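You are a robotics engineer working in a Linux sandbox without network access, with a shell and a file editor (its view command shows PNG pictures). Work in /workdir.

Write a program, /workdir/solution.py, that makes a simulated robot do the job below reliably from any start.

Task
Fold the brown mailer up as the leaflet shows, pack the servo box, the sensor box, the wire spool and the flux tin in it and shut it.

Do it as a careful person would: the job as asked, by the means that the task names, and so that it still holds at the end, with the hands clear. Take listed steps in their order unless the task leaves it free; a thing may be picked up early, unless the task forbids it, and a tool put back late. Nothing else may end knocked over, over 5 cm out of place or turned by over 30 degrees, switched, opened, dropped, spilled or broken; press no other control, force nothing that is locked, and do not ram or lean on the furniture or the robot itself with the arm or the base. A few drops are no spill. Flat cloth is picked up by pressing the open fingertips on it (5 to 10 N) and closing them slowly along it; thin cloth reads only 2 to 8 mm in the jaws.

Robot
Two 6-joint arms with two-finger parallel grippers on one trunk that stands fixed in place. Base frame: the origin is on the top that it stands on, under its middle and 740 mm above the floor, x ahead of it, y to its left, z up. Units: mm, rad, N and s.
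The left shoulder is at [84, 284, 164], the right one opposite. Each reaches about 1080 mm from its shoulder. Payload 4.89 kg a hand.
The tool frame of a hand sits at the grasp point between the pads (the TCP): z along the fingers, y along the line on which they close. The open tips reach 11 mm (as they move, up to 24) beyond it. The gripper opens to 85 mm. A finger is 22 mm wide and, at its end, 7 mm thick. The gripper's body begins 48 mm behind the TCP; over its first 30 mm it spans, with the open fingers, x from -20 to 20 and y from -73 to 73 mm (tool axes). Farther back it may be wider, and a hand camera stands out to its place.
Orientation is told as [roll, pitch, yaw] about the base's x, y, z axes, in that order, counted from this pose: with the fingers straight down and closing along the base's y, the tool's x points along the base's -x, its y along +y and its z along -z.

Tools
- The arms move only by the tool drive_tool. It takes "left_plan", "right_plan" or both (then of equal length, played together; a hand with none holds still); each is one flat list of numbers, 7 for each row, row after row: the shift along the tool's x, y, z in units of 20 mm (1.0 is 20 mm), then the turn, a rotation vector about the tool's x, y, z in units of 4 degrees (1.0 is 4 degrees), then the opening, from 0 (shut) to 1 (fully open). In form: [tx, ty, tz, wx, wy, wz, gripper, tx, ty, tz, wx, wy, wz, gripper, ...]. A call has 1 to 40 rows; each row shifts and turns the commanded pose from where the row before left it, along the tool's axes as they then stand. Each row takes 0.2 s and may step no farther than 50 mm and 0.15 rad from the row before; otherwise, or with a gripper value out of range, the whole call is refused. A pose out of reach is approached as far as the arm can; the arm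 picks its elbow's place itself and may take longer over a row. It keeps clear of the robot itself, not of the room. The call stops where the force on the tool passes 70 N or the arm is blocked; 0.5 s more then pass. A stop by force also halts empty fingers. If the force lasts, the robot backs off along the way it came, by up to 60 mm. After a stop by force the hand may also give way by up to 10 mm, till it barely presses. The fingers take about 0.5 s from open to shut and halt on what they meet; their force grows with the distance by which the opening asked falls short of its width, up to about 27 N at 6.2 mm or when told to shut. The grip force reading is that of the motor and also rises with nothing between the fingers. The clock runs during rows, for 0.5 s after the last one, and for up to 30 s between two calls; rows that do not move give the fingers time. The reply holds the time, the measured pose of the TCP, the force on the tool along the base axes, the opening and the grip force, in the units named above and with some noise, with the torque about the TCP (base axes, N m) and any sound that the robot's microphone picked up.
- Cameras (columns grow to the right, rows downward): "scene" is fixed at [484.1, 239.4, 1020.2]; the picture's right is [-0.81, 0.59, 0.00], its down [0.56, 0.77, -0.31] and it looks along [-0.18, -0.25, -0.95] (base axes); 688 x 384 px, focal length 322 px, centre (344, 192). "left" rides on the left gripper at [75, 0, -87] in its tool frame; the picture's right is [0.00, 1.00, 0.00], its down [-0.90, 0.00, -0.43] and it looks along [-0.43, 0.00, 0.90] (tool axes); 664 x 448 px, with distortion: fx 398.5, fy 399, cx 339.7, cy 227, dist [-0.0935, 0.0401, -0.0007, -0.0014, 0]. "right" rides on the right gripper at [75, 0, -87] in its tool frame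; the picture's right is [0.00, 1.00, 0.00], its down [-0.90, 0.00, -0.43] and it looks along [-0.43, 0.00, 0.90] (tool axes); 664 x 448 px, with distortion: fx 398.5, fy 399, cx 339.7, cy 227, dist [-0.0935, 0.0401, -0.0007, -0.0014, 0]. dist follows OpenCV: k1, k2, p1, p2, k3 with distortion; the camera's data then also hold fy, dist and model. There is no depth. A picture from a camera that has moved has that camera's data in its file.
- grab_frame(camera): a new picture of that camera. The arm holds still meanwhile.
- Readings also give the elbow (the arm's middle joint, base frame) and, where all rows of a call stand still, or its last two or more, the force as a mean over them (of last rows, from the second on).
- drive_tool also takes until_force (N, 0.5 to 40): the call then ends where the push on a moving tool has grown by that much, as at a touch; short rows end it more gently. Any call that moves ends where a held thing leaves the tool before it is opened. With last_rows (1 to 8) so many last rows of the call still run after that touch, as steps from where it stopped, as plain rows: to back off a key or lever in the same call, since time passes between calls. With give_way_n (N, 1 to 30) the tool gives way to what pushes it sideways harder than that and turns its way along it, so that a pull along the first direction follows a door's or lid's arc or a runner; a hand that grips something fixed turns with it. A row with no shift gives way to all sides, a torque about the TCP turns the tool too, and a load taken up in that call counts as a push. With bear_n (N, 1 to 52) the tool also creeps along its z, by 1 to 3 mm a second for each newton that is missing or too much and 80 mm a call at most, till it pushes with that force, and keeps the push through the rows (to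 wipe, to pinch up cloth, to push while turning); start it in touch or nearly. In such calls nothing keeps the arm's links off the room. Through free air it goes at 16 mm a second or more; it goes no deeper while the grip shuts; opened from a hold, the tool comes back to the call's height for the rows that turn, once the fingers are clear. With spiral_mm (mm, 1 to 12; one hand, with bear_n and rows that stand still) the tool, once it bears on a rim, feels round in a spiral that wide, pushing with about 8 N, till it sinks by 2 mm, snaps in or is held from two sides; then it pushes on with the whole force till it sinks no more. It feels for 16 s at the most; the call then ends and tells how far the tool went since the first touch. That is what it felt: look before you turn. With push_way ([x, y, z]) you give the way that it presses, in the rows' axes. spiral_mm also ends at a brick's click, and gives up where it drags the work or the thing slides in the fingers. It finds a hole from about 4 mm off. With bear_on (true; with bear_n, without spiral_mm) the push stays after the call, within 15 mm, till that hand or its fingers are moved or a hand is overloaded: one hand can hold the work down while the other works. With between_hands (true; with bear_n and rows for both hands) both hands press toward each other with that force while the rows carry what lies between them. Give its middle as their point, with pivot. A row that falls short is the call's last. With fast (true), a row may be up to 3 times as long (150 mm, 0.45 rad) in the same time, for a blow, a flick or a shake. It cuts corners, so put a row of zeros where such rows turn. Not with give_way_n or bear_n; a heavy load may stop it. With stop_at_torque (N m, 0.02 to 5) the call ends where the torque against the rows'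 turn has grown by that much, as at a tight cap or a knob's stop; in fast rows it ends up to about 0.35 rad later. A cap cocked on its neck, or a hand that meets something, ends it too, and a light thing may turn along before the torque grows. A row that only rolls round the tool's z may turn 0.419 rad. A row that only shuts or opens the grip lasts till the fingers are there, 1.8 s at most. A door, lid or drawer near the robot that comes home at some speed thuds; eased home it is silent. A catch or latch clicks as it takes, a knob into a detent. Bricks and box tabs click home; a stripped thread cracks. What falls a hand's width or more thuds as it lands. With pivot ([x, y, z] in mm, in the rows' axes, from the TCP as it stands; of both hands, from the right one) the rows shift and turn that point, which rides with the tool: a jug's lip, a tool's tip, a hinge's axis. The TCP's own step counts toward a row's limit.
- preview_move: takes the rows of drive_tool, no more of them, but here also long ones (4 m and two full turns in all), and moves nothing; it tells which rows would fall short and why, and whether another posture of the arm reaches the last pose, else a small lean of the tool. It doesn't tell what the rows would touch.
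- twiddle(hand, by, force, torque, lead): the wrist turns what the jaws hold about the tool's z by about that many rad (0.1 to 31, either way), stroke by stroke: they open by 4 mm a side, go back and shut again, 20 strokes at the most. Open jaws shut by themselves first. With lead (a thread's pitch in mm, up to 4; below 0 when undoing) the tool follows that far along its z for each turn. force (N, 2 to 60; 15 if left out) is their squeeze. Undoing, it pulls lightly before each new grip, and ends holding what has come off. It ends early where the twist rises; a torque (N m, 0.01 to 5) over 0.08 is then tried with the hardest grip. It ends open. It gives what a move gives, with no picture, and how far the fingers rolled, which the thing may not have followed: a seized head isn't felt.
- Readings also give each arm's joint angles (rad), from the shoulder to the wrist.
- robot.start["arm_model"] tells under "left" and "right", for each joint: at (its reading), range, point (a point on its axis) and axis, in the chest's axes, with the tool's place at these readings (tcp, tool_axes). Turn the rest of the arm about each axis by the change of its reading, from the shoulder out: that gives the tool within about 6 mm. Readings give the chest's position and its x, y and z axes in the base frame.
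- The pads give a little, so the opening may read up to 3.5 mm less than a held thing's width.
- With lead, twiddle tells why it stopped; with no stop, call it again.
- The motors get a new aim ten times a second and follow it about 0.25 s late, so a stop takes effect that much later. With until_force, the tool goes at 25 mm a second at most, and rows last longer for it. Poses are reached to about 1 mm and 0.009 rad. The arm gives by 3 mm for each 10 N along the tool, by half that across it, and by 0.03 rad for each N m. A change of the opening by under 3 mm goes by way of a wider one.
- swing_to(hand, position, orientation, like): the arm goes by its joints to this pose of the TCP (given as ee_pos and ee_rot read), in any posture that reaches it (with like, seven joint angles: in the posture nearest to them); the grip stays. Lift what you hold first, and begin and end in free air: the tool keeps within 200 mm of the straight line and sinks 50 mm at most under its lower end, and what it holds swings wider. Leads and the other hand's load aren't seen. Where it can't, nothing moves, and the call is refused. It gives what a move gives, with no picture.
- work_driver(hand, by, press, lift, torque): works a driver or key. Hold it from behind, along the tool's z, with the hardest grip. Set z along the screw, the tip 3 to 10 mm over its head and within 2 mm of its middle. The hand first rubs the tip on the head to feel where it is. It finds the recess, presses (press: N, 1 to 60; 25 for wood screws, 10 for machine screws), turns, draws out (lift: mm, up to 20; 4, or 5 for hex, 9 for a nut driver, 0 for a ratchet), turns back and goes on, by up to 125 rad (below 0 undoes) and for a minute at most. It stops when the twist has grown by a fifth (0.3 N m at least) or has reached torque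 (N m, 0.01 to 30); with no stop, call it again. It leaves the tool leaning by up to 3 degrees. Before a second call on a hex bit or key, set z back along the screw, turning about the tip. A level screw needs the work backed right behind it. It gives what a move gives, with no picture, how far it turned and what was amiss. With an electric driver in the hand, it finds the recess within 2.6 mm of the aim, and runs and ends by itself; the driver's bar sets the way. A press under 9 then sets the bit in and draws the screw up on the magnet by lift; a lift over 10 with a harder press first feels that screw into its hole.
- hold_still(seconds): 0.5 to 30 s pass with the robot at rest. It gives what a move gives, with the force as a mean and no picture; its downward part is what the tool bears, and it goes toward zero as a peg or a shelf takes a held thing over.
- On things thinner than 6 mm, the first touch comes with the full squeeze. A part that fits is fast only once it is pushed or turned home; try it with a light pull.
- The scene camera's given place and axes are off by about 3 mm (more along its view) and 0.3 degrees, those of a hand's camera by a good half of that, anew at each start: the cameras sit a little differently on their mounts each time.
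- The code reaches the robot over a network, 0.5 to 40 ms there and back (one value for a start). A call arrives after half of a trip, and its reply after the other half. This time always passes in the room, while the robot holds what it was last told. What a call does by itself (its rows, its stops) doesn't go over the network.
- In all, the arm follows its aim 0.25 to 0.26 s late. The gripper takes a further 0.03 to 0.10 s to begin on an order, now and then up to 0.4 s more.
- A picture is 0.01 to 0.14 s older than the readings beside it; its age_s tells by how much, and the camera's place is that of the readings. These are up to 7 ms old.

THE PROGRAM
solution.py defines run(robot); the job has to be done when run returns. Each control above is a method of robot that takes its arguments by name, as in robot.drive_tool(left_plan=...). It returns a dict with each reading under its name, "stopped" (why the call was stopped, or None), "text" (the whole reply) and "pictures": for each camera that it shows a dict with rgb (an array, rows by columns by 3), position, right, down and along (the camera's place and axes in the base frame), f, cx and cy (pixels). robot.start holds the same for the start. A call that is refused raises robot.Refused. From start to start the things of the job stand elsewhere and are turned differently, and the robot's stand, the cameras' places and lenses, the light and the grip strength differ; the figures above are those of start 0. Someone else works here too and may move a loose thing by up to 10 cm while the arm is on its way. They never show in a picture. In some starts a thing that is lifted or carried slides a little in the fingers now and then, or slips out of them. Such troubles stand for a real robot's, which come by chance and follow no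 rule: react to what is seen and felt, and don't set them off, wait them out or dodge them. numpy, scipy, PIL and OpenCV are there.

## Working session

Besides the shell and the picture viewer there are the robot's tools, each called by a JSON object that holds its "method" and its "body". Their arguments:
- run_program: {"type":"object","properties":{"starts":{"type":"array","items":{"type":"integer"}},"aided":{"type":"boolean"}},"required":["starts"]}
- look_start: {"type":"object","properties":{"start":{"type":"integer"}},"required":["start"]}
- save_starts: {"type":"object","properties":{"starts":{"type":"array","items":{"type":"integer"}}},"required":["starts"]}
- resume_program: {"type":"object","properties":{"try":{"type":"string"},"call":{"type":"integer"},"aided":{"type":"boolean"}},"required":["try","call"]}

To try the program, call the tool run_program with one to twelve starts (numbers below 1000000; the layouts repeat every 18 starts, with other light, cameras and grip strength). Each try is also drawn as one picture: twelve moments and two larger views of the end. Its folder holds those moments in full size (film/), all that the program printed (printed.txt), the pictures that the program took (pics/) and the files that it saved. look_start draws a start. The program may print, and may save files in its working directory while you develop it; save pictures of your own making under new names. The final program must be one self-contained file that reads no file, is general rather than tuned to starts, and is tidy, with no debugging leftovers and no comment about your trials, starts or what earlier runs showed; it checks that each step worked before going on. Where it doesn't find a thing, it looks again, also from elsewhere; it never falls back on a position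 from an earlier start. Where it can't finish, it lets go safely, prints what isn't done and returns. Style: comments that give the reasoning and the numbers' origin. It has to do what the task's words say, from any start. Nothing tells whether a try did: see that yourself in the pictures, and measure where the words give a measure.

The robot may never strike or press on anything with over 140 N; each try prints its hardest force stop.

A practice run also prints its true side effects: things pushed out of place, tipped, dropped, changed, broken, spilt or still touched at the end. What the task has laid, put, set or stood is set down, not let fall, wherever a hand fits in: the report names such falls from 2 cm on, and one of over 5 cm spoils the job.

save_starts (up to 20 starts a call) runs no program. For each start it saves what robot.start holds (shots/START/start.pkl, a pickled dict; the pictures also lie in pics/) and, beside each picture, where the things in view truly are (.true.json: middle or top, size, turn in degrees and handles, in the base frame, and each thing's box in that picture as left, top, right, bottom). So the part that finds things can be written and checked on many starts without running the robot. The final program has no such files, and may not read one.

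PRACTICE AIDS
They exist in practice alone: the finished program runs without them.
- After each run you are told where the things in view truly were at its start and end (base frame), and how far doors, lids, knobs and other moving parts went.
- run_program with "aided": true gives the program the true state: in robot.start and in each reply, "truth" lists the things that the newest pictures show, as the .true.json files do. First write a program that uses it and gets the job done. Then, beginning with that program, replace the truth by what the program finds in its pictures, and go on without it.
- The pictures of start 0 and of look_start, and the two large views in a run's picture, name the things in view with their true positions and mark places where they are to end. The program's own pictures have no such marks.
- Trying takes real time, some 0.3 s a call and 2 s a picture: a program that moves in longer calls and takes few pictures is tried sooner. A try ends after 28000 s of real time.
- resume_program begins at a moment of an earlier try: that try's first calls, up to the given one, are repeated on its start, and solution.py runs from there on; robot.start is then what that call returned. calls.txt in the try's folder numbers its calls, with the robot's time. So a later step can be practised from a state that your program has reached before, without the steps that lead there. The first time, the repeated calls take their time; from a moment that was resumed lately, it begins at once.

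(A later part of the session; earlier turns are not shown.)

```bash
cd /workdir; cat src/72_look.py
```

```text
# ---------------------------------------------------------------------------- looking
CAMERA_PLACE, CAMERA_AXES = np.array([75.0, 0, -87]), unit([[0, 1, 0], [-0.9, 0, -0.43], [-0.43, 0, 0.9]])
CAMERA_FIELD = np.array([0.78, 0.53])  # tangents of half a picture's width and height
GAZE = unit([-0.23, 0, 0.97])  # the middle of what the fingers leave free of the picture, in tool axes
VIEW_TOOLS = np.array([tool_axes(side, lean, side + aside) for side in range(0, 360, 30)
                       for lean, aside in ((0, 0), (18, 0), (35, 0), (-15, 0), (25, 90), (25, -90))])
LOAD_CORNERS = np.array(list(itertools.product((-26, 26), (-31, 31), (0, 32))))  # round a thing in the fingers, in tool axes
SEEN, HINTED = 0.42, 0.2  # scores of a thing that is plainly seen, and of a trace that is worth a closer look


class Lookout(Bench):
    """Keeps track of the room, the mailer and the things to pack."""

    def __init__(self, robot):
        super().__init__(robot)
        self.mounts = {camera: np.zeros(6) for camera in CAMERA_SLOTS}
        self.things, self.leaflet, self.board = things_to_pack(), None, None
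        self.doubted = False  # whether a glance has led to a second look since the last step

    def view(self, camera, picture=None):
        balls, radii = zip(*[self.arms.balls(hand) for hand in HANDS])
        return View(picture or self.arms.picture(camera), np.vstack(balls), np.concatenate(radii), camera).corrected(self.mounts[camera])

    def of_mailer(self, view):
        """The board and the leaflet's drawings are as brown as the mailer, and the things hide parts of it."""
        hulls = [self.leaflet.corners(), self.board.corners(BOARD_TOP / 2)]
        for thing in self.things:
            if thing.packed:
                thing.place = self.spot_for(thing)
            if thing.place is not None:
                slab = thing.slab().grown(5)
                hulls.append(np.vstack([slab.corners(slab.half), slab.corners(-slab.half)]))
        if self.arms.carrying:
            p, R = self.arms.pose(self.arms.carrying)
            hulls.append(p + LOAD_CORNERS @ R.T)
        return functools.reduce(View.without, hulls, view)

    def spot_for(self, thing):
        return self.mailer.place + self.mailer.axes @ [*thing.spot, 0]

    def view_from_best(self, target, distances, doubt, hands=HANDS):
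        """Take a free hand to a viewpoint, and a picture from there. doubt(hand, eye, axes, shown) is what
        a viewpoint would leave open, where shown(points) tells which of some points it sees."""
        arms, R = self.arms, np.tile(VIEW_TOOLS, (len(distances), 1, 1))
        eyes = target - np.repeat(distances, len(VIEW_TOOLS))[:, None] * (R @ GAZE)
        p, options, rated = eyes - R @ CAMERA_PLACE, [], []
        for hand in hands:
            if not self.holding or self.holding[0] != hand:
                q, reach = inverse_kinematics(hand, p, R)
                some = np.flatnonzero(reach > 0)
                costs = (length((q[some] - arms.joints(hand)) * JOINT_SWEEP) / 600
                         - comfort(self.slack_function(hand, arms.opening[hand])(q[some]) - 5))
                options += [(cost, hand, i, q[i]) for cost, i in zip(costs, some) if np.isfinite(cost)]
        for cost, hand, i, q in sorted(options, key=lambda option: option[0])[:90]:
            if len(rated) > 9 and cost > min(rated)[0]:
                break
            own, other = self.room.arm_slack(hand, q, arms.opening[hand])[1:], arms.balls(OTHER[hand])
            balls, radii = np.vstack([own[0], other[0], MAST_BALLS[:, :3]]), np.r_[own[1], other[1], MAST_BALLS[:, 3]]
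            axes = CAMERA_AXES @ R[i].T

            def shown(points):
                rays = unit(points - eyes[i])
                framed = (np.abs(rays @ axes[:2].T) < (rays @ axes[2])[:, None] * CAMERA_FIELD).all(1)
                return framed & ~hidden(eyes[i], rays, balls, radii + 5)
            rated.append((cost + doubt(hand, eyes[i], axes, shown), hand, i))
        for detours, count in ((False, 10), (True, 3)):
            for _, hand, i in sorted(rated)[:count]:
                path = self.path_to(hand, p[i], R[i], arms.opening[hand], detours=detours)
                if path:
                    arms.follow(hand, path, rest=2)
                    return self.view(hand)
        raise Trouble("no hand gets to where it could look")

    def view_points(self, points, distances, facing=EZ):
        return self.view_from_best(points.mean(0), distances, lambda hand, eye, axes, shown: 12 * (1 - shown(points).mean())
                                   + 4 * (1 - unit(eye - points.mean(0)) @ facing))

    def view_mailer(self, state, information, wanted, contest=None, distances=(300, 380), hands=HANDS):
        """A view from where the standard deviations of a state would come closest to the wanted ones, and a contest be settled."""
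        rims = Rims(state)
        weights = 0.3 + np.minimum(length(rims.motions[3:]).T @ (1 / wanted[3:SHAPE]), 1)

        def doubt(hand, eye, axes, shown):
            visible = shown(rims.points)
            return (((sigmas(information + rims.promise(hand, eye, axes, visible)) / wanted) ** 2).sum() + 3 * (1 - visible.mean())
                    + (4 * contest.doubts(eye, shown).sum() if contest else 0))
        return self.of_mailer(self.view_from_best(weights @ rims.points / weights.sum(), distances, doubt, hands))

    def find_room(self, views, margin):
        """Returns whether all was plainly seen. The leaflet and the board are taken so much bigger than they are."""
        table = find_table(views)
        leaflet, leaflet_score = find_leaflet(views, table)
        self.leaflet = leaflet_slab(leaflet)
        views = [view.without(self.leaflet.corners()) for view in views]
        blank, blank_score = find_blank(views, table)
        self.mailer = Mailer(*blank)
        board, board_score = find_board(views, table, self.mailer)
        self.board = Slab([*board[:2], BOARD_TOP / 2], turn(EZ, board[2]), centred(BOARD), BOARD_TOP / 2)
        loaded_board = Slab([*board[:2], 13], self.board.axes, centred(BOARD), 14)
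        self.room = Room(table, walls_by(table, leaflet, board), [self.leaflet.grown(margin), loaded_board.grown(margin / 4)])
        return min(leaflet_score, blank_score, board_score) > 0.25

    def survey(self):
        """A first guess at the room from the start's pictures is enough to go and look at its parts."""
        views = [self.view(camera, picture) for camera, picture in self.arms.robot.start["pictures"].items()]
        self.find_room(views, 40)
        for distances in ((450, 550), (350, 620), (400, 500)):
            for points, facing in ((self.board.corners(), EZ), (self.leaflet.corners(), self.leaflet.axes[:, 2]),
                                   (self.mailer.origin + rim_points(FLAT) @ self.mailer.axes.T, EZ)):
                with contextlib.suppress(Trouble):
                    views.append(self.view_points(np.vstack([points, points.mean(0)]), distances, facing))
            views.append(self.view("scene"))
            if self.find_room(views, 0):
                break
            self.find_room(views, 40)
            views = views[-8:]
        else:
            raise Trouble("the blank, the board or the leaflet was not found")
        self.calibrate()
        for view in views:
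            self.note_things(view)

    def calibrate(self):
        """The flat blank, seen from several sides, tells how the hands' cameras sit on their mounts."""
        state, views = state_of(self.mailer), []
        spread, wanted = spreads(30, 0.01, 0.65), spreads(1.0, np.inf, 0.16)
        wanted[CAMERA_SLOTS["scene"]] = np.inf
        fit = Fit(state, np.diag(spread ** -2.0), spread, 1.0)
        for hand in HANDS:
            with contextlib.suppress(Trouble):
                self.clear_away(OTHER[hand], (self.mailer.origin + np.outer([100, 250, 400], EZ), np.full(3, 170.0)))
            for _ in range(3):
                with contextlib.suppress(Trouble):
                    view = self.view_mailer(state, fit.information, wanted, None, (240, 360), [hand])
                    alone = self.judge([view], [state], {}, spreads(15, 0.01))
                    if alone.match < 0.7:
                        continue
                    # Pictures from before someone moved the blank are of no use any more.
                    views = views * bool(length((alone.state - state)[:3] * [1, 1, 3]) < 14) + [view]
                    state[:3] = alone.state[:3] if len(views) == 1 else state[:3]
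                    fit = refined(views, state, state, spread, (8, 6, 4, 2.5, 2, 2))
                    state[:3], self.mailer = fit.state[:3], self.mailer.moved(*fit.state[:3])
        if not views:
            raise Trouble("the blank cannot be made out")
        self.mounts.update({hand: fit.state[CAMERA_SLOTS[hand]] for hand in HANDS})

    def judge(self, views, guesses, limits, spread):
        fit = fitted(views, guesses, limits, spread)
        if borne_out(views, fit, 0.8):
            return fit
        return refitted(views, views + [self.of_mailer(self.view("scene"))], fit, guesses, limits, spread)

    def adopt(self, state):
        mailer = mailer_of(state)
        self.mailer = mailer.folded({name: 90.0 for name in held_fast(mailer.folds)})

    def look(self, outcomes=({},), limits=None, place=4.0):
        """See what became of the mailer. Outcomes are likely changes of its folds, the likeliest first;
        limits are the ranges of the creases that may have changed, the one that matters most first."""
        limits, guesses = limits or {}, [state_of(self.mailer.folded(changes)) for changes in outcomes]
        self.adopt(guesses[0])
        spread, views = spreads(place, 2.0, special={name: 12 for name in limits}), []
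        wanted = spreads(0.9, np.inf, np.inf, {name: 5 if i else 2 for i, name in enumerate(limits)})
        wanted[CAMERA_SLOTS["scene"]] = np.inf
        fit = Fit(guesses[0], np.diag(spread ** -2.0), spread, 0.0)
        for _ in range(3):
            expected, *rivals = [np.r_[fit.state[:3], state[3:]] for state in guesses + [fit.state]]
            views.append(self.view_mailer(fit.state, fit.information, wanted, Contest(expected, rivals)))
            fit = self.judge(views, guesses, limits, spread)
            self.adopt(fit.state)
            if fit.match > 0.75 and (fit.sigma < 2.6 * wanted).all() and (len(views) > 1 or oddity(fit.state, expected) < 0.5):
                return
        if fit.match < 0.55:
            raise Trouble("the mailer cannot be made out")

    def glance(self, hand):
        """Check and sharpen what is known of the mailer, from where a hand is about to go in. Such a picture may
        show little of it, so one that does not fit is followed up by a proper look, but only once."""
        view = self.view(hand)
        views = [self.of_mailer(view)]
        fit = fitted(views, [state_of(self.mailer)], {}, spreads(2.2, 2.0))
        if borne_out(views, fit, 0.62):
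            self.adopt(fit.state)
        elif not self.doubted:
            self.doubted = True
            raise Surprise("the mailer does not look as it did")
        return view

    def might_be(self, alternatives):
        """Which of some other foldings of the shut box the pictures cannot rule out."""
        box = self.mailer.folded({"lid": 90.0, "tuck": 90.0})
        contest, possible = Contest(state_of(box), [state_of(box.folded(changes)) for changes in alternatives]), np.ones(len(alternatives), bool)
        for _ in range(3):
            view = self.view_from_best(box.origin + 75 * EZ, (300, 380), lambda hand, eye, axes, shown: 25 * contest.doubts(eye, shown)[possible].mean())
            possible &= ~contest.refuted(self.of_mailer(view))
            if not possible.any():
                break
        return possible

    def support(self, point):
        """The height of what a thing at this point would stand on; None off the table."""
        if (np.abs(self.mailer.from_base(point)[:2]) < [SIDE_X, WALL_Y]).all():
            return CARD
        if self.board.distance(point * [1, 1, 0] + EZ) < 3:
            return BOARD_TOP
        return 0.0 if self.room.on_table(point) > 0 else None

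    def note_things(self, view, things=None, enough=SEEN):
        """Take over the places of those things that a view shows, and return them. Off the board they are obstacles of their own."""
        view, found = view.without(self.leaflet.corners()), []
        for thing in things or self.things:
            score, place, foot = thing.sought(view, self.support)
            if score > enough:
                if thing.place is not None:  # a box looks the same when turned by half, a round thing always
                    place[2] = thing.place[2] + (0 if thing.round else wrap(place[2] - thing.place[2], 180))
                thing.place, thing.foot = place, foot
                found.append(thing)
        self.room.things[2:] = [thing.slab() for thing in self.things if thing.place is not None and not thing.foot]
        return found

    def search(self, thing):
        """Look for a thing: where it was, wherever the scene camera has a trace of it, and then all over the table."""
        def targets():
            if thing.place is not None:
                yield thing.slab().origin, 110
            yield self.board.origin, 150
            yield self.mailer.origin, 120
            if self.note_things(self.view("scene"), [thing], HINTED):
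                yield thing.slab().origin, 60
            spots = [self.room.table.at(x, y) for x in (-280, 0, 280) for y in (-450, -150, 150, 450)]
            yield from [(spot, 170) for spot in sorted(spots, key=lambda spot: length(spot - self.board.origin))]

        for middle, radius in targets():
            with contextlib.suppress(Trouble):
                points = middle + np.vstack([ring(radius, 0, 8), ring(radius / 3, 0, 8)])
                view = self.view_points(points, (330, 420))
                if thing in self.note_things(view, [other for other in self.things if other is thing or not other.packed]):
                    return
        raise Trouble(f"the {thing.name} was not found")
```

```bash
cd /workdir/runs; grep -v "judge\|things" 048_start55/log.txt | cut -c1-200 | tail -50
```

```text
[0 t0]     room True table [230. -90.] 45 leaflet [373.6  58.6] -44 [(array([367.,  54.]), -42.0)] board [ 375. -480.] 128 [(array([ 368., -481.]), 127.0)] blank [  30. -210.  -40.]
[7 t18]     room True table [230. -90.] 45 leaflet [367.5  55. ] -43 [(array([367.,  54.]), -42.0)] board [ 370. -480.] 128 [(array([ 368., -481.]), 127.0)] blank [  30. -215.  -40.]
[21 t65]     mounts [ 1.3  0.6 -0.9 -0.1  0.4 -0.8] [-0.9 -0.9  1.9  0.  -1.3  0.2]
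[21 t65]     calibrated err [-1.2  0.1 -0.3]  
[21 t65]   slide left drag [  31.1 -216.2  -38.3] [-234.9    7.8  -38.3] 24
[24 t72]     glance m1.00 s0.00 moved [-0.5 -0.5  0. ] err [-1.3 -0.6 -0.3]  
[35 t93]     look err [-0.2 -0.3  0.1]  
[38 t98]     glance m0.90 s0.06 moved [ 0.8  0.7 -0. ] err [-0.   0.7  0. ]  
[46 t108]     glance m1.00 s0.00 moved [-0.2 -0.5 -0.1] err [ 0.1  0.2 -0.1]  
[47 t108]   prepared right [ -36.9 -105.9   69.3] [ 20.8   0.  -97.8] hold (array([ 4.5,  2.6, 25.2]), array([-22.4, -12.9, -96.6])) cpu 22 real 247 mem 248
[47 t108] start the front wall
[57 t128]     look err [-0.7 -0.2 -0.3] front=23(-0) 
[62 t134]     glance m0.97 s0.01 moved [1.1 0.1 0. ] err [ 0.1  0.5 -0.2]  
[70 t144]     glance m0.82 s0.00 moved [ 0.2 -0.2 -0.1] err [-0.2  1.3 -0.3]  
[71 t144]   prepared right [ -38.2 -124.    31.3] [ 34.2  24.3 -90.8] hold (array([29.6, 32.5, 25.2]), array([-12.9, -22.4, -96.6])) cpu 23 real 342 mem 248
[71 t144] fold the front wall
[78 t172]     look err [-0.5 -0.3 -0.3] front=87(+0) fe+=-13(+1) fe-=-13(+0) 
[78 t172]   slide left clamp [  11.4 -144.9  -36.3] [ 151.4 -144.9   98.7] 10
[84 t187]     glance m0.98 s0.00 moved [-0.5 -0.8 -0.1] err [ 0.3 -0.6 -0.4]  
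[90 t197] (the hands find no way to start the tuck flap)
[97 t215]     look err [-1.  -0.7 -0.5]  
[97 t215] (the hands find no way to start the tuck flap)
[101 t226]     look err [-0.9 -0.7 -0.5]  
[103 t233]     glance m0.12 s0.60 moved [0. 0. 0.] err [-0.9 -0.7 -0.5]  
[103 t233] (the mailer does not look as it did)
[107 t241]     look err [-1.2 -0.4 -0.5]  
[107 t241]   slide right clamp [ 151.6 -145.1   98.5] [-128.4  190.9  173.5] 15
[108 t251] (the right arm has no free way)
[111 t266]     look err [-0.2  0.2 -0.5]  
[113 t269]     glance m0.13 s0.61 moved [0. 0. 0.] err [-0.2  0.2 -0.5]  
[120 t278] (the right arm has no free way)
[126 t292]     look err [-0.9 -0.5 -0.5]  
[128 t298]     glance m0.11 s0.59 moved [0. 0. 0.] err [-0.9 -0.5 -0.5]  
[134 t305] Not finished: the right arm has no free way.
[134 t305] Not packed: servo box, sensor box, wire spool, flux tin
[134 t305] The mailer is not known to be shut.
[138 t313] END cpu 63 real 717 9405 2
```

View /workdir/runs/048_start55/film.png

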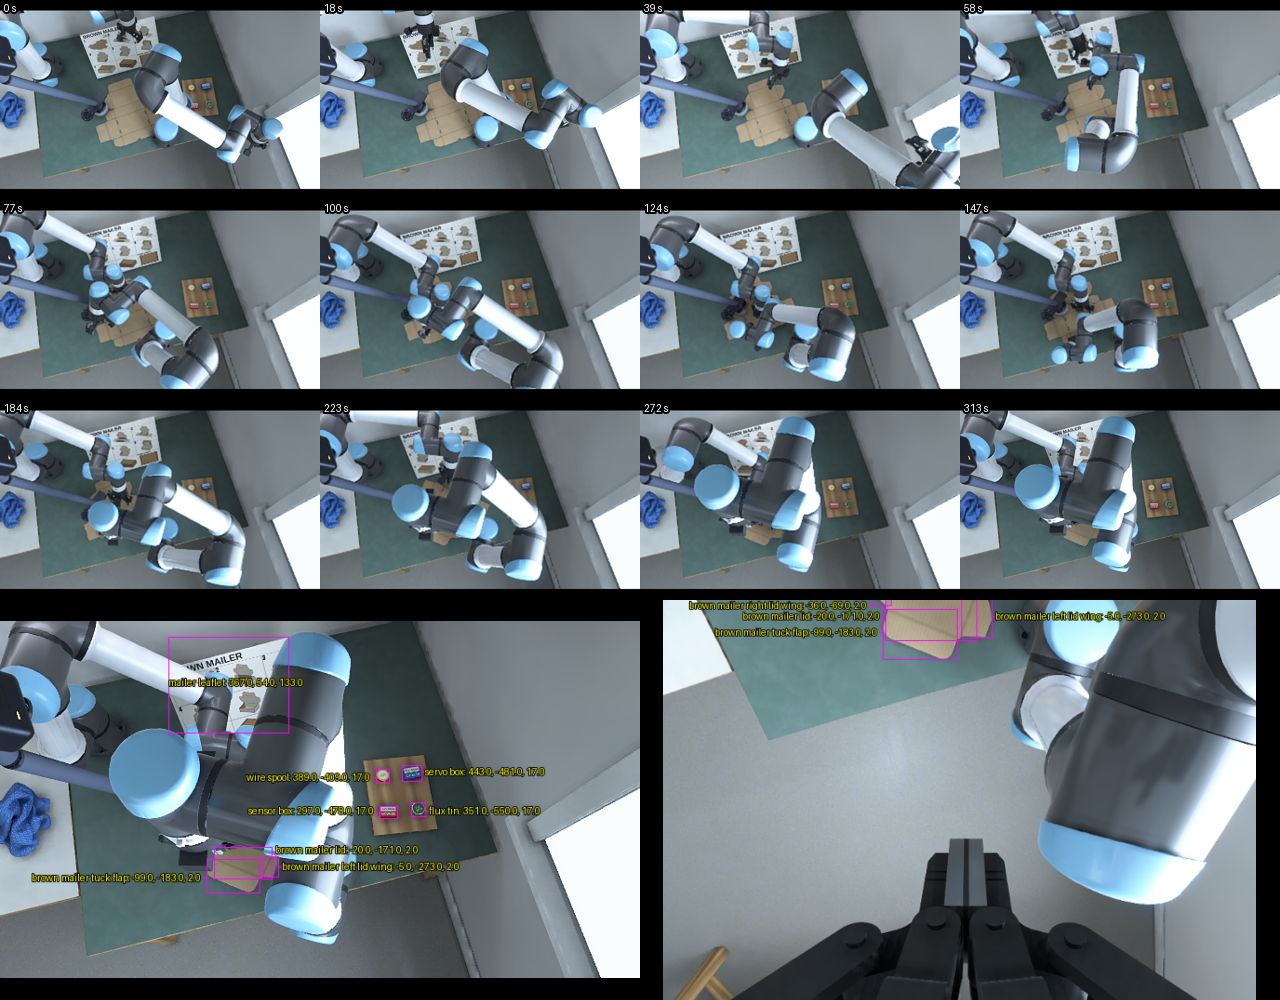

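```bash
cd /workdir/runs; head -c 1200 048_start41/calls.txt; echo; sed -n '552,556p;565,568p;604,607p;617,621p' 048_start41/calls.txt | cut -c1-260; ls 048_start41 | head -20; sed -n '/ #545 /,$p' 048_start41/rows.txt | cut -c1-230 | grep -v judge
```

```text
1 6.9 s drive_tool
2 6.9 s grab_frame
3 13.6 s drive_tool
4 13.7 s grab_frame
5 20.7 s drive_tool
6 20.7 s grab_frame
7 20.9 s grab_frame
8 28.8 s drive_tool
9 32.5 s drive_tool
10 32.5 s grab_frame
11 39.3 s drive_tool
12 39.4 s grab_frame
13 42.9 s drive_tool
14 42.9 s grab_frame
15 45.0 s drive_tool
16 49.1 s drive_tool
17 49.2 s grab_frame
18 58.3 s drive_tool
19 59.2 s drive_tool
20 59.2 s grab_frame
21 68.5 s drive_tool
22 70.2 s drive_tool
23 70.2 s grab_frame
24 70.4 s grab_frame
25 76.0 s drive_tool
26 79.2 s drive_tool
27 79.2 s grab_frame
28 79.6 s preview_move
29 81.3 s drive_tool
30 82.7 s drive_tool
31 84.0 s drive_tool
32 86.4 s drive_tool
33 87.8 s drive_tool
34 89.4 s drive_tool
35 98.9 s drive_tool
36 99.7 s drive_tool
37 99.7 s grab_frame
38 99.9 s preview_move
39 101.5 s drive_tool
40 103.0 s drive_tool
41 104.5 s drive_tool
42 105.9 s drive_tool
43 107.0 s drive_tool
44 108.2 s drive_tool
45 115.7 s drive_tool
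46 117.7 s drive_tool
47 120.0 s drive_tool
48 120.0 s grab_frame
49 122.9 s drive_tool
50 123.6 s drive_tool
51 124.4 s drive_tool
52 125.5 s drive_tool
53 130.3 s drive_tool
54 130.4 s grab_frame
55 135.5 s drive_tool
56 135.6 s grab_frame
57 140.9 s dr
552 1182.9 s drive_tool
553 1184.6 s drive_tool
554 1189.0 s drive_tool
555 1191.5 s drive_tool
556 1193.1 s drive_tool
565 1208.2 s drive_tool
566 1209.9 s drive_tool
567 1212.9 s drive_tool
568 1214.7 s drive_tool
604 1286.8 s drive_tool
605 1288.5 s drive_tool
606 1293.5 s drive_tool
607 1294.8 s drive_tool
617 1313.3 s grab_frame
618 1315.7 s drive_tool
619 1316.6 s drive_tool
620 1318.2 s drive_tool
calls.txt
film
film.png
log.txt
pics
printed.txt
recs.pkl
rows.txt
solution.py
 #545 l t1175 [ -1.2 110.  193.2] F [-0.   0.1 -0.4] w48.4  H [ 0.2 -0.1  0.2] [-0.3  0.8] 0   
 #546 l t1176 [ -0.2 111.1 208.3] F [-0.  -0.4  0.1] w48.4  H [-0.8 -0.7  0.5] [-0.3  0.8] 0   
 #547 l t1177 [ -1.5 117.5 296.7] F [-0.8 -0.1  0.3] w48.4  H [-0.6 -0.5  0.1] [-0.3  0.8] 0   
 #548 l t1179 [ 63.9 118.4 285.3] F [0.1 0.  0.2] w48.4  H [-0.9 -0.6 -0.2] [-0.3  0.8] 0   
[549 t1179]     glance m0.96 s0.00 moved [-1.7  0.4  0. ] err [-1.4 -1.3 -0.5]  
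 #551 l t1181 [ 18.7 111.9 208.4] F [ 0.1 -0.9 -1.2] w48.4  H [-0.4 -0.1 -0.8] [1.4 1.3] 0   
 #552 l t1183 [ 11.1 110.7 195.1] F [ 0.2 -0.2 -0.1] w48.4  H [-0.   0.4  0.5] [1.4 1.3] 0   
 #553 l t1185 [ 11.1 110.8 195.2] F [-0.   0.4  0.3] w2.9 i+=89 H [-0.3  1.2 -0.4] [1.4 1.3] 0   
 #554 r t1189 [-119.6  103.9  287. ] F [0.1 0.5 0.7] w0.0 tuck=21 H [0.2 1.4 0.1] [0.9 2.2] 0   
[554 t1189] (the right arm fell short)
 #555 r t1192 [-133.1  -34.5  495.5] F [-0.7 -0.9  0.6] w0.0  H [-0.9  0.6  2. ] [1.4 1.3] 0   
 #556 l t1193 [ 11.1 110.7 195.3] F [0.1 0.1 0. ] w48.9  H [-0.5  0.5 -0.2] [1.4 1.3] 0   
 #557 l t1194 [ 18.5 112.2 207. ] F [ 0.7  0.3 -0.1] w48.9  H [-0.4 -0.  -0.6] [1.4 1.3] 0   
 #558 l t1196 [ 63.8 118.5 285.2] F [-0.4  0.5  0.3] w48.9  H [0.3 0.3 0.4] [1.4 1.3] 0   
 #559 l t1200 [118.3  12.7 313.2] F [-0.2 -0.5  0.1] w48.9  H [0.6 0.6 0.9] [1.4 1.3] 0   
[560 t1200]     look err [-0.4 -2.1 -0.6]  
 #561 l t1205 [ 64.1 119.1 285.4] F [ 0.1  0.6 -0.1] w48.9  H [-0.   0.2  0.2] [0.4 2.1] 1   
[562 t1205]     glance m0.95 s0.00 moved [-0.8  1.   0. ] err [-1.6 -1.7 -0.6]  
 #564 l t1207 [ 19.5 112.1 205.4] F [-0.1  0.  -0.3] w48.9  H [ 0.2 -0.2 -0.5] [1.6 1.7] 1   
 #565 l t1208 [ 12.3 110.3 194.7] F [ 0.1  0.4 -0.3] w48.9  H [-0.2 -0.7  0.4] [1.6 1.7] 1   
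 #566 l t1210 [ 12.3 110.3 194.5] F [ 0.2  0.3 -0. ] w3.1  H [-0.7 -0.8  0.9] [0.7 1.2] -0   
 #567 r t1213 [-134.9  105.4  267. ] F [ 0.4  0.1 -0.1] w0.0  H [-0.3 -0.5 -0.3] [0.2 2. ] -0   
[567 t1213] (the right arm fell short)
 #568 r t1215 [-160.6   11.3  419.1] F [0.1 0.1 0.2] w0.0  H [0.2 0.3 0.3] [0.2 2. ] -0   
 #569 l t1216 [ 12.4 110.4 194.6] F [-0.1  0.2  0. ] w47.8  H [-0.9  0.   0. ] [0.2 2. ] -0   
 #570 l t1217 [ 19.2 111.4 207.1] F [-0.  -0.1  0.9] w48.8  H [0.2 0.1 0.8] [0.2 2. ] -0   
 #571 l t1219 [ 63.7 118.2 283.7] F [-0.  -0.6 -1. ] w48.8  H [-1.1  0.3 -0.3] [0.2 2. ] -0   
 #572 r t1225 [-119.5   10.8  314.1] F [ 0.   0.2 -0.1] w0.0  H [ 0.  -0.2  0.5] [0.2 2. ] -0   
[573 t1225]     look err [ 0.9 -1.4  0.4]  
 #574 l t1227 [ 64.1 116.9 284.7] F [-0.1  0.   0. ] w48.4  H [-0.1  0.5  0.4] [-0.9  1.4] -0   
[575 t1227]     glance m0.94 s0.00 moved [-1.3  0.2 -0.1] err [-0.3 -1.8  0.3]  
 #577 l t1229 [ 18.7 111.7 207.2] F [-1.  -0.   0.7] w48.4  H [-0.4  0.1 -0.3] [0.3 1.8] -0   
 #578 l t1230 [ 11.5 110.1 194.9] F [ 0.  -0.  -0.4] w48.3  H [0.1 0.2 0.5] [0.3 1.8] -0   
 #579 l t1232 [ 11.5 110.1 194.8] F [-0.1 -0.   0.3] w3.4  H [-0.1  1.1 -0.3] [0.3 1.8] -0   
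 #580 r t1237 [-155.7  136.6  187.7] F [-0.3  0.1 -0.1] w0.0 lid=-23 H [-0.9  1.7  1.9] [1.2 2.3] 1   
[581 t1237]     glance m0.99 s0.00 moved [ 0.9  2.2 -0. ] err [-1.6  0.1 -0.7]  
[582 t1237]   prepared right [-131.9  103.7  134.7] [ 42.3 -20.4 -88.3] hold (array([ 11.9, 110.1, 196. ]), array([-50. ,  -6.7, -86.3])) cpu 82 real 3097 mem 254
[582 t1237] fold the left wing
 #583 r t1240 [-130.1  123.8  134.7] F [-0.4  0.2  0.1] w0.0  H [0.1 1.7 0.9] [ 1.6 -0.1] 1   
 #584 r t1247 [-62.   55.6 139. ] F [-0.4 -1.4 -0.8] w0.0 lid=-23 w-=159 H [ 1.9  0.5 -0.2] [ 2.6 -1.8] 1   
 #585 r t1257 [-62.   55.6 139.1] F [-1.1 -0.9  0.2] w0.0  H [ 1.9  0.2 -0.1] [ 2.1 -0.9] 1   
 #586 r t1259 [-122.3   42.6  149.6] F [-0.5  0.1  0. ] w0.0 w-=95 H [-0.1  0.4  0.1] [ 1.2 -1.4] 1   
 #587 r t1260 [-147.7   11.3  207. ] F [ 1.1  0.3 -1.1] w0.0  H [-0.  -0.1  0.1] [ 1.2 -1.4] 1   
 #588 r t1266 [ -0.9 -75.7 325.1] F [ 0.1 -0.3  0.3] w0.0  H [-0.2  0.8  0.9] [ 1.6 -0.1] 1   
[589 t1266]     look err [ 0.4 -1.  -0.7] w-=95(+1) 
 #590 l t1268 [  9.8 108.8 194.8] F [-0.1 -0.1  0.1] w48.1  H [ 0.1 -0.  -0.9] [-0.4  0.9] 1   
 #591 l t1270 [ 17.2 110.5 207.6] F [-0.3  1.  -0.3] w48.1  H [ 0.1 -0.4 -0.2] [-0.4  0.9] 1   
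 #592 l t1271 [ 62.8 116.1 285.8] F [ 0.5 -0.4 -0.6] w48.1  H [-0.4  0.   0.1] [-0.4  0.9] 1   
 #593 r t1275 [-138.     0.5  164.2] F [-0.2  0.1 -0.3] w65.0  H [0.1 1.  1.3] [-0.4  0.9] 1   
[594 t1275]     glance m0.97 s0.00 moved [-0.2  0.2  0.1] err [ 0.2 -0.9 -0.6]  
 #596 r t1277 [-103.3    0.7   82.4] F [0.3 0.2 0.3] w65.0  H [ 0.8 -0.4  0.2] [-0.2  0.9] 1   
 #597 r t1278 [-103.2    0.8   75.6] F [ 0.1 -1.1  2.9] w65.0  H [0.1 0.1 0. ] [-0.2  0.9] 1   
 #598 r t1280 [-104.2    0.4   75. ] F [-0.1 -1.5  7. ] w63.4  H [-0.2 -0.4 -0.4] [1.  2.7] -0   
 #599 r t1282 [-103.1    2.1   73.4] F [-5.2 -3.  25.1] w65.9  H [-0.3 -0.2 -0.4] [0.7 1.4] -0   
 #600 r t1283 [-102.8    2.3   72.9] F [-7.9 -3.7 32.1] w67.2  H [-0.4 -0.9 -0.9] [1.5 1.9] -0   
 #601 l t1284 [ 73.9 116.7 293.7] F [ 0.  -0.2  0.5] w48.1  H [-6.1 -4.6 32.2] [1.5 1.9] -0   
[602 t1284]     glance m0.99 s0.00 moved [ 1.1 -0.7 -0.1] err [-0.2 -1.9  0.3]  
[603 t1284]   prepared left [ 38.1 108.6 196.5] [-34.2  -6.8 -93.7] hold (array([-104.8,    0. ,   75.2]), array([ 37.5,  -0. , -92.7])) cpu 84 real 3233 mem 254
[603 t1284] bend the tuck flap
 #604 l t1287 [ 37.7 109.2 194.8] F [-0.1  0.6  0. ] w48.1  H [-6.8 -3.9 31.8] [0.2 1.9] -0   
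 #605 l t1288 [ 37.5 109.2 195. ] F [-0.3  0.2  0.2] w2.8 lid=-23 H [-6.6 -3.7 31. ] [0.2 1.9] -0   
 #606 l t1294 [ 38.1  67.4 171.2] F [ 1.4 -1.2  0.2] w2.8 lid=-20 tuck=96 H [-2.1  1.3 10.4] [1.1 2.4] -0  stopped in row 21 (right hand): the arm was blocked (hand on the other arm); the commanded pose is now the mea 
[606 t1294] (the left arm was stopped: stopped in row 21 (right hand): the arm was blocked (hand on the other arm); the commanded pose is now the measured one)
 #607 l t1295 [ 37.7  66.9 172.2] F [0.5 0.3 1.3] w16.9 tuck=85 H [-1.2  3.5 14. ] [1.9 2.9] -0   
 #608 l t1296 [ 37.5  66.9 172.9] F [-0.7  0.   1.9] w16.9 lid=-19 tuck=85 H [-1.8  3.5 11.3] [1.9 2.9] -0   
 #609 l t1296 [ 37.5  66.9 172.9] F [-0.1  0.9  2.1] w16.9  H [-1.9  2.7 12.7] [1.9 2.9] -0   
 #610 l t1298 [ 40.9  66.5 188.3] F [ 0.7 -0.5  3. ] w16.9 lid=-15 tuck=66 H [-0.1  0.4  0. ] [5.7 6.3] 3  stopped in row 3 (right hand): the held thing left the tool; the commanded pose is now the measured one 
 #611 l t1301 [127.4  40.6 361.2] F [-0.9  0.5  0.1] w16.9 lid=-22 tuck=48 H [-0.5  0.2  0. ] [5.7 6.3] 3   
 #612 r t1302 [-103.2    2.5   83.6] F [ 0.3  0.4 -1.1] w64.8  H [-0.4  0.5 -0.6] [5.7 6.3] 3   
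 #613 r t1303 [-137.6    3.7  166.1] F [-0.7 -0.2  0.2] w64.8  H [-0.4  0.6  0.6] [5.7 6.3] 3   
 #614 l t1310 [147.4 128.3 307.5] F [ 0.   0.2 -0.1] w16.9  H [ 0.9 -0.6  0.2] [5.7 6.3] 3   
 #616 r t1313 [-170.4   40.   309. ] F [-0.  -0.5  0.7] w64.8  H [0.3 0.5 0. ] [0.2 0.2] 1   
[617 t1313]     look err [-0.  -0.2 -0.5] lid=-22(+0) tuck=48(-0) 
 #618 r t1316 [-170.5   41.   308.9] F [ 0.  -0.4  0.5] w64.8  H [0.  0.  0.4] [0.  0.2] 0   
 #619 l t1317 [143.3 118.4 311.7] F [ 0.2 -0.7  0.1] w16.9  H [-0.3 -0.3 -0.5] [0.  0.2] 0   
[619 t1317] (the left arm fell short)
 #620 r t1318 [-161.5   36.6  309.1] F [-0.2  0.7  0.3] w64.8  H [ 0.8 -0.4 -0.3] [0.  0.2] 0   
[620 t1318]     LOOK FAILED the right arm fell short
[620 t1318] Not finished: the right arm fell short.
[620 t1318] Not packed: nothing
[620 t1318] The mailer is not known to be shut.
[620 t1318] END cpu 88 real 3313 9401 2
```

View /workdir/runs/048_start41/film.png

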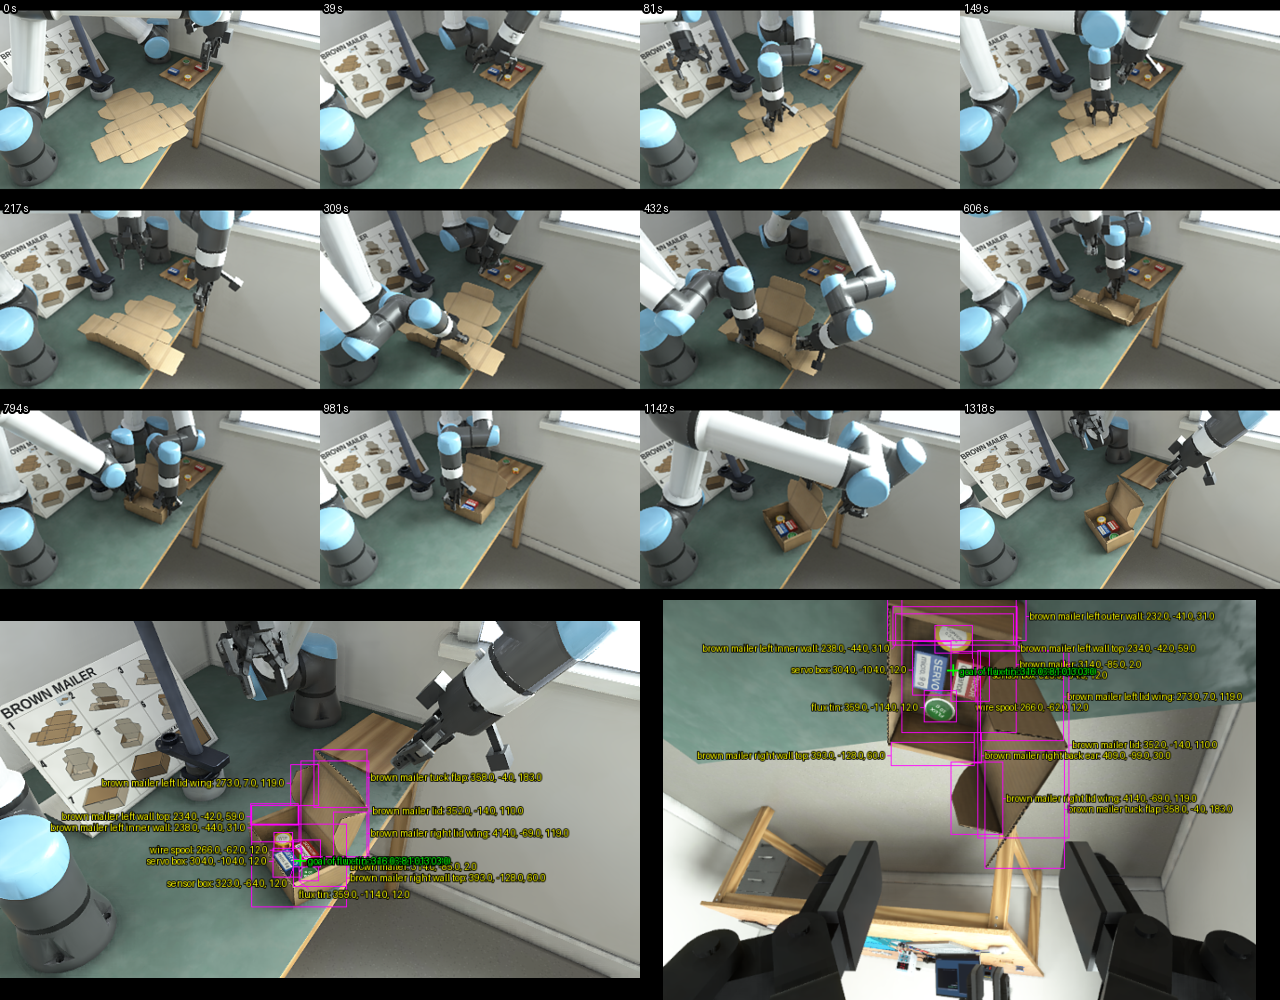

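```bash
cd /workdir; cat dev/x20.py; cat dev/rp.py; grep -h "fall short" runs/046_start*/log.txt | cut -c1-420 | head -5
```

```text
def RUN(robot):
    job=Job(robot); arms=job.arms
    views=[job.view(c,p) for c,p in robot.start['pictures'].items()]; job.find_room(views,10)
    rng=np.random.default_rng(int(abs(job.mailer.place[2]))); data=[]; free=Room(job.room.table,[],[])
    hand='left' if abs(job.mailer.place[2])>20 else 'right'; m=MIRROR[hand]; o=OTHER[hand]
    job.travel(o,np.array([-150,-700,450.])*MIRROR[o] if o=='left' else np.array([350,-450,450.]),tool_axes(0),40.)
    for p0,cam in (((-230,-110,170),180),((-130,-200,170),270),((150,-130,250),0),((130,-240,180),90),((-260,-20,170),90),((-200,-280,170),180)):
      for extra in (0,90,180,270):
        p0_=np.array(p0,float)*m; op=float(rng.choice([0,30,56]))
        try: job.travel(hand,p0_,tool_axes(cam+extra),op)
        except Trouble as e: print('skip',p0,extra,e); continue
        p,R=arms.aim[hand]; n=0
        for _ in range(1500):
            t=p+rng.normal(size=3)*[70,70,0]; t[2]=rng.uniform(30,150)
            Q=turn(heading(rng.uniform(0,360)),rng.uniform(0,40))@turn(EZ,rng.normal()*35)@R
            tw=Rotation.from_matrix(R.T@Q).as_rotvec(); ts=np.arange(1,41)/40
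            P=p+ts[:,None]*(t-p); RR=R@Rotation.from_rotvec(ts[:,None]*tw).as_matrix()
            q,reach=inverse_kinematics(hand,P,RR)
            if reach.min()<0 or np.abs(np.diff(q,axis=0)).max()>1: continue
            sl,balls,radii=free.arm_slack(hand,q,op)
            if (balls[...,2]-radii)[:,:len(radii)-len(LINK_RADII)].min()<3 or sl[-1]>-22 or sl[-1]<-60: continue
            rows=[]
            for (a,A),(b,B) in zip([(p,R)]+list(zip(P,RR)),zip(P,RR)): rows+=[*(A.T@(b-a)/20),*(Rotation.from_matrix(A.T@B).as_rotvec(degrees=True)/4),op/85]
            try: l=robot.r.preview_move(**{hand+'_plan':[float(x) for x in rows]})
            except robot.Refused as e: print('refused',e); continue
            data.append(dict(hand=hand,q=q,op=op,text=l['text'],other=arms.balls(o))); n+=1
            if n>=22: break
        print(p0,extra,n,data and data[-1]['text'][:300]); pickle.dump(data,open('probe.pkl','wb'))
import os; os.environ['OMP_NUM_THREADS']=os.environ['OPENBLAS_NUM_THREADS']='1'
import glob,pickle,json,sys,time
for _f in sorted(glob.glob('/workdir/src/*.py')): exec(compile(open(_f).read(),_f,'exec'))
np.set_printoptions(precision=1,suppress=True,linewidth=220)
SHORT={k:(k if isinstance(k,str) else ''.join(w[0] for w in k[0].split())+'+-'[k[1]<0]) for k in PANELS}
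@functools.lru_cache(20)
def recs(d):
    R=pickle.load(open('/workdir/runs/%s/recs.pkl'%d,'rb')); fs=sorted((f[:-4] for f in glob.glob('/workdir/runs/%s/pics/*.png'%d) if '/000_' not in f),key=lambda f:int(f.split('/')[-1].split('_')[0]))
    V=[r for k,r in R if k=='view' and r['call']]
    for r,f in zip(V,fs): assert f.endswith(r['camera']),(f,r['call']); r['file']=f
    return R
def pic(d,r):
    f=r.get('file','/workdir/runs/%s/pics/000_%s'%(d,r['camera']))
    p=json.load(open(f+'.json')); p['rgb']=cv2.imread(f+'.png')[...,::-1]; return p
def view(d,r,mask=True):
    p=pic(d,r); v=View(p,r['balls'].astype(float),r['radii'].astype(float),r['camera']).corrected(r['mount']); rgb=np.ascontiguousarray(p['rgb'])
    if 'dist' in p: rgb=cv2.undistort(rgb,np.array([[v.focal[0],0,v.centre[0]],[0,v.focal[1],v.centre[1]],[0,0,1]]),np.array(p['dist'],float))
    v.rgb=rgb; v.rec=r
    if mask and r['leaflet'] is not None: v=v.without(r['leaflet']).without(r['board'])
    return v
def overlay(v,states,cols=((0,255,0),(255,0,0),(0,0,255)),mode='rgb',text=''):
    im=v.rgb.copy() if mode=='rgb' else np.dstack([(255*v.brown).astype(np.uint8)]*3)
    im=(im*(0.55+0.45*v.free[...,None])).astype(np.uint8)
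    for s,c in zip(states,cols):
        if s is None: continue
        for sl in mailer_of(s).slabs().values():
            cs=sl.corners()
            if ((cs-v.eye)@v.axes[2]).min()>1: cv2.polylines(im,[np.round(16*v.project(cs).clip(-3000,3000)).astype(np.int32)],True,c,1,cv2.LINE_AA,4)
    cv2.putText(im,text,(5,18),0,0.6,(255,255,0),2)
    return cv2.resize(im,(664,448))
def sheet(ims,name,cols=3,scale=0.75):
    ims=[cv2.resize(i,None,fx=scale,fy=scale,interpolation=cv2.INTER_AREA) for i in ims]
    ims+= [ims[0]*0]*(-len(ims)%cols)
    cv2.imwrite(name,np.vstack([np.hstack(ims[i:i+cols]) for i in range(0,len(ims),cols)])[...,::-1])
def judges(d): return [r for k,r in recs(d) if k=='judge']
def judge_at(d,call): return [j for j in judges(d) if j['views'][-1]['call']<=call][-1]
[2 t19] (-230, -110, 170) 0 22 left hand would fall short: row 33, 34, 35, 36, 37, 38, 39, 40 (row 33: the arm would meet the robot's body; short by 4.0 mm and 0.017 rad; no clear posture reaches the last pose from here; it does with the tool turned by [-0.227, 0.035, 0.14] rad about the base axes)
[4 t30] (-230, -110, 170) 90 22 left hand would fall short: row 16, 17, 18, 19, 20, 21, 22, 23, 24, 25, 26, 27, 28, 29, 30, 31, 32, 33, 34, 35, 36, 37, 38, 39, 40 (row 16: the arm would meet the robot's body; short by 4.0 mm and 0.017 rad; no clear posture reaches the last pose from here; it does with the tool turned by [-0.035, -
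[5 t35] (-230, -110, 170) 180 22 left hand would fall short: row 26, 27, 28, 29, 30, 31, 32, 33, 34, 35, 36, 37, 38, 39, 40 (row 26: the arm would meet the robot's body; short by 4.0 mm and 0.017 rad; no clear posture reaches the last pose from here; it does with the tool turned by [0.524, -0.07, 0.0] rad about the base axes)
[6 t40] (-230, -110, 170) 270 22 left hand would fall short: row 27, 28, 29, 31, 32, 33, 34, 35, 36, 37, 38, 39, 40 (row 27: the arm would meet the robot's body; short by 4.0 mm and 0.0 rad; no clear posture reaches the last pose from here; it does with the tool turned by [-0.262, -0.035, -0.017] rad about the base axes)
[8 t52] (150, -130, 250) 90 22 left hand would fall short: row 35, 36, 37, 38, 39, 40 (row 35: the arm would meet the robot's body; short by 7.0 mm and 0.017 rad; no clear posture reaches the last pose from here)
```

```bash
cd /workdir; grep -n "class Task" -A 95 src/60_moves.py; grep -n "^def comfort" -B1 -A8 src/*.py
```

```text
513:class Task:
514-    """The moves of a working hand and, if it needs one, the holds that go with them. Whatever
515-    does not depend on where the mailer stands is worked out here, once."""
516-
517-    def __init__(self, moves, holds=(), leaning=(), tilt=0, fetch_from=None):
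518-        self.held, self.tilt, self.fetch_from, self.work, self.holds = bool(holds), tilt, fetch_from, None, None
519-        self.stages, openings, touches = moves[0].folds, moves[0].openings, moves[0].touches
520-        p, R = np.array([m.p for m in moves]), np.array([m.R for m in moves])
521-        slack = np.full(len(moves), 1e3)
522-        for k, folds in enumerate(self.stages):
523-            alive = slack > 0
524-            slack[alive] = np.minimum(slack[alive], 
525-                                      card_slack(fold_up(folds), p[alive, k], R[alive, k], openings[k], touches) + moves[0].snug)
526-        keys = np.unique(np.linspace(0, len(self.stages) - 1, 5).astype(int))
527-        self.work = self._choice(moves, slack, keys)
528-        self.rims = np.array([rim_points(folds) for folds in self.stages])
529-        self.swept = np.vstack(self.rims[keys])
530-        self.ideal = -self.work.costs.min() if self.work else -np.inf
531-        if holds and self.work:
532-            self._match_holds(holds, leaning)
533-
534-    @staticmethod
535-    def _choice(moves, slack, keys):
536-        costs = np.array([m.cost for m in moves]) + np.maximum(5 - slack, 0)
537-        return Choice([m for m, s in zip(moves, slack) if s > 0], costs[slack > 0], keys) if slack.max() > 0 else None
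538-
539-    def shake(self, rng, by):
540-        """Blur the costs, so that a way that has failed is not chosen over and over."""
541-        for choice in filter(None, (self.work, self.holds)):
542-            choice.costs = choice.costs + rng.uniform(-by, by, len(choice.costs))
543-
544-    def _match_holds(self, holds, leaning):
545-        self.holds = self._choice(holds, usable(holds, self.stages, leaning), [3])
546-        if self.holds:
547-            holder, radii = place_gripper(self.holds.p[:, 0], self.holds.R[:, 0], self.holds.opening, rough=True)
548-            worker, own = place_gripper(np.array([m.p[::2] for m in self.work.moves]),
549-                                        np.array([m.R[::2] for m in self.work.moves]), self.work.opening, rough=True)
550-            self.pair_slack = np.array([ball_gap(w.reshape(-1, 3), np.tile(own, len(w)), holder, radii)
551-                                        for w in worker]) - HANDS_GAP + 3
552-            self.pair_costs = swivel_costs(self.work.moves, self.holds.moves)
553-            self.ideal = (comfort(self.pair_slack) - self.pair_costs - self.work.costs[:, None] - self.holds.costs).max()
554-
555-    def staff(self, room, mailer, holding=None, hands=HANDS):
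556-        """The best (merit, hand, move, hold) with the mailer standing so, or None. A hand that
557-        is already holding the mailer is gladly left where it is."""
558-        if not self.work or (self.held and not self.holds):
559-            return None
560-        rims = mailer.origin + self.swept @ mailer.axes.T
561-        if room.card_slack(rims) < -8:
562-            return None
563-        options = [option for hand in hands for option in self._options(room, mailer, hand, holding)]
564-        options.sort(key=lambda option: -option[0])
565-        best, checked = None, {}
566-
567-        def check(hand, move, rims):
568-            if (hand, move) not in checked:
569-                p, R = move.entry
570-                if move.clamps:
571-                    last = move.p[-1:], move.R[-1:]
572-                    p, R = (np.concatenate(a) for a in zip((p, R), tilted(*last, self.tilt), last))
573-                slack, q, balls, radii = room.pose_slack(hand, *mailer.to_base(p, R), move.opening)
574-                links = mailer.from_base(balls[:, -len(LINK_RADII):])
575-                slack = np.minimum(slack, ball_gap(links, LINK_RADII, rims, np.zeros(rims.shape[-2])))
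576-                unbroken = np.abs(np.diff(q, axis=0)).max() < 2  # no joint may wrap round its stop
577-                checked[hand, move] = (slack.min() if unbroken else -1), balls, radii
578-            return checked[hand, move]
579-
580-        for rough, cost, hand, move, hold in options[:30]:
581-            if best and rough <= best[0] + 1:
582-                break
583-            slack, balls, radii = check(hand, move, self.rims)
584-            merit = comfort(slack) - cost
585-            if hold and slack > 0:
586-                hold_slack, hold_balls, hold_radii = check(OTHER[hand], hold, self.swept)
587-                gaps = np.r_[ball_gap(balls, radii, hold_balls[-1], hold_radii), ball_gap(balls[-1], radii, hold_balls, hold_radii)]
588-                merit += comfort(hold_slack) + comfort(gaps.min() - HANDS_GAP)
589-            if np.isfinite(merit) and (best is None or merit > best[0]):
590-                best = float(merit), hand, move, hold
591-        haul = 0 if self.fetch_from is None else max(length(mailer.origin - self.fetch_from) - 450, 0)
592-        return best and (best[0] - 8 * shoulder_block(rims) - haul / 30, *best[1:])
593-
594-    def _options(self, room, mailer, hand, holding):
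595-        """The most promising (rough merit, cost, hand, move, hold) for one working hand."""
596-        work, holds = self.work, self.holds
597-        merit, work_balls, radii = work.sift(room, mailer, hand, np.ones(len(work.moves), bool))
598-        if not self.held:
599-            return [(m, work.costs[i], hand, work.moves[i], None) for i, m in enumerate(merit) if np.isfinite(m)]
600-        fitting = (self.pair_slack[np.isfinite(merit)] > 0).any(0)
601-        if not fitting.any():
602-            return []
603-        tips = mailer.origin + (holds.p[:, 0] + 20 * holds.R[:, 0, :, 2]) @ mailer.axes.T
604-        hold_merit, hold_balls, _ = holds.sift(room, mailer, OTHER[hand], fitting & (room.on_table(tips) > 35))
605-        kept = 2.5 * np.array([holding == (OTHER[hand], h) for h in holds.moves])
606-        pairs = merit[:, None] + hold_merit + kept + comfort(self.pair_slack) - self.pair_costs
607-        best = np.argsort(-pairs, axis=None)[:200]
608-        rows, columns = np.unravel_index(best[np.isfinite(pairs.flat[best])], pairs.shape)
src/60_moves.py-616-
src/60_moves.py:617:def comfort(slack):
src/60_moves.py-618-    """A merit for slack: none of it rules a way out, more than 15 mm brings nothing more."""
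src/60_moves.py-619-    return np.where(slack > 0, np.minimum(slack - 15, 0) / 3, -np.inf)
src/60_moves.py-620-
src/60_moves.py-621-
src/60_moves.py-622-
```

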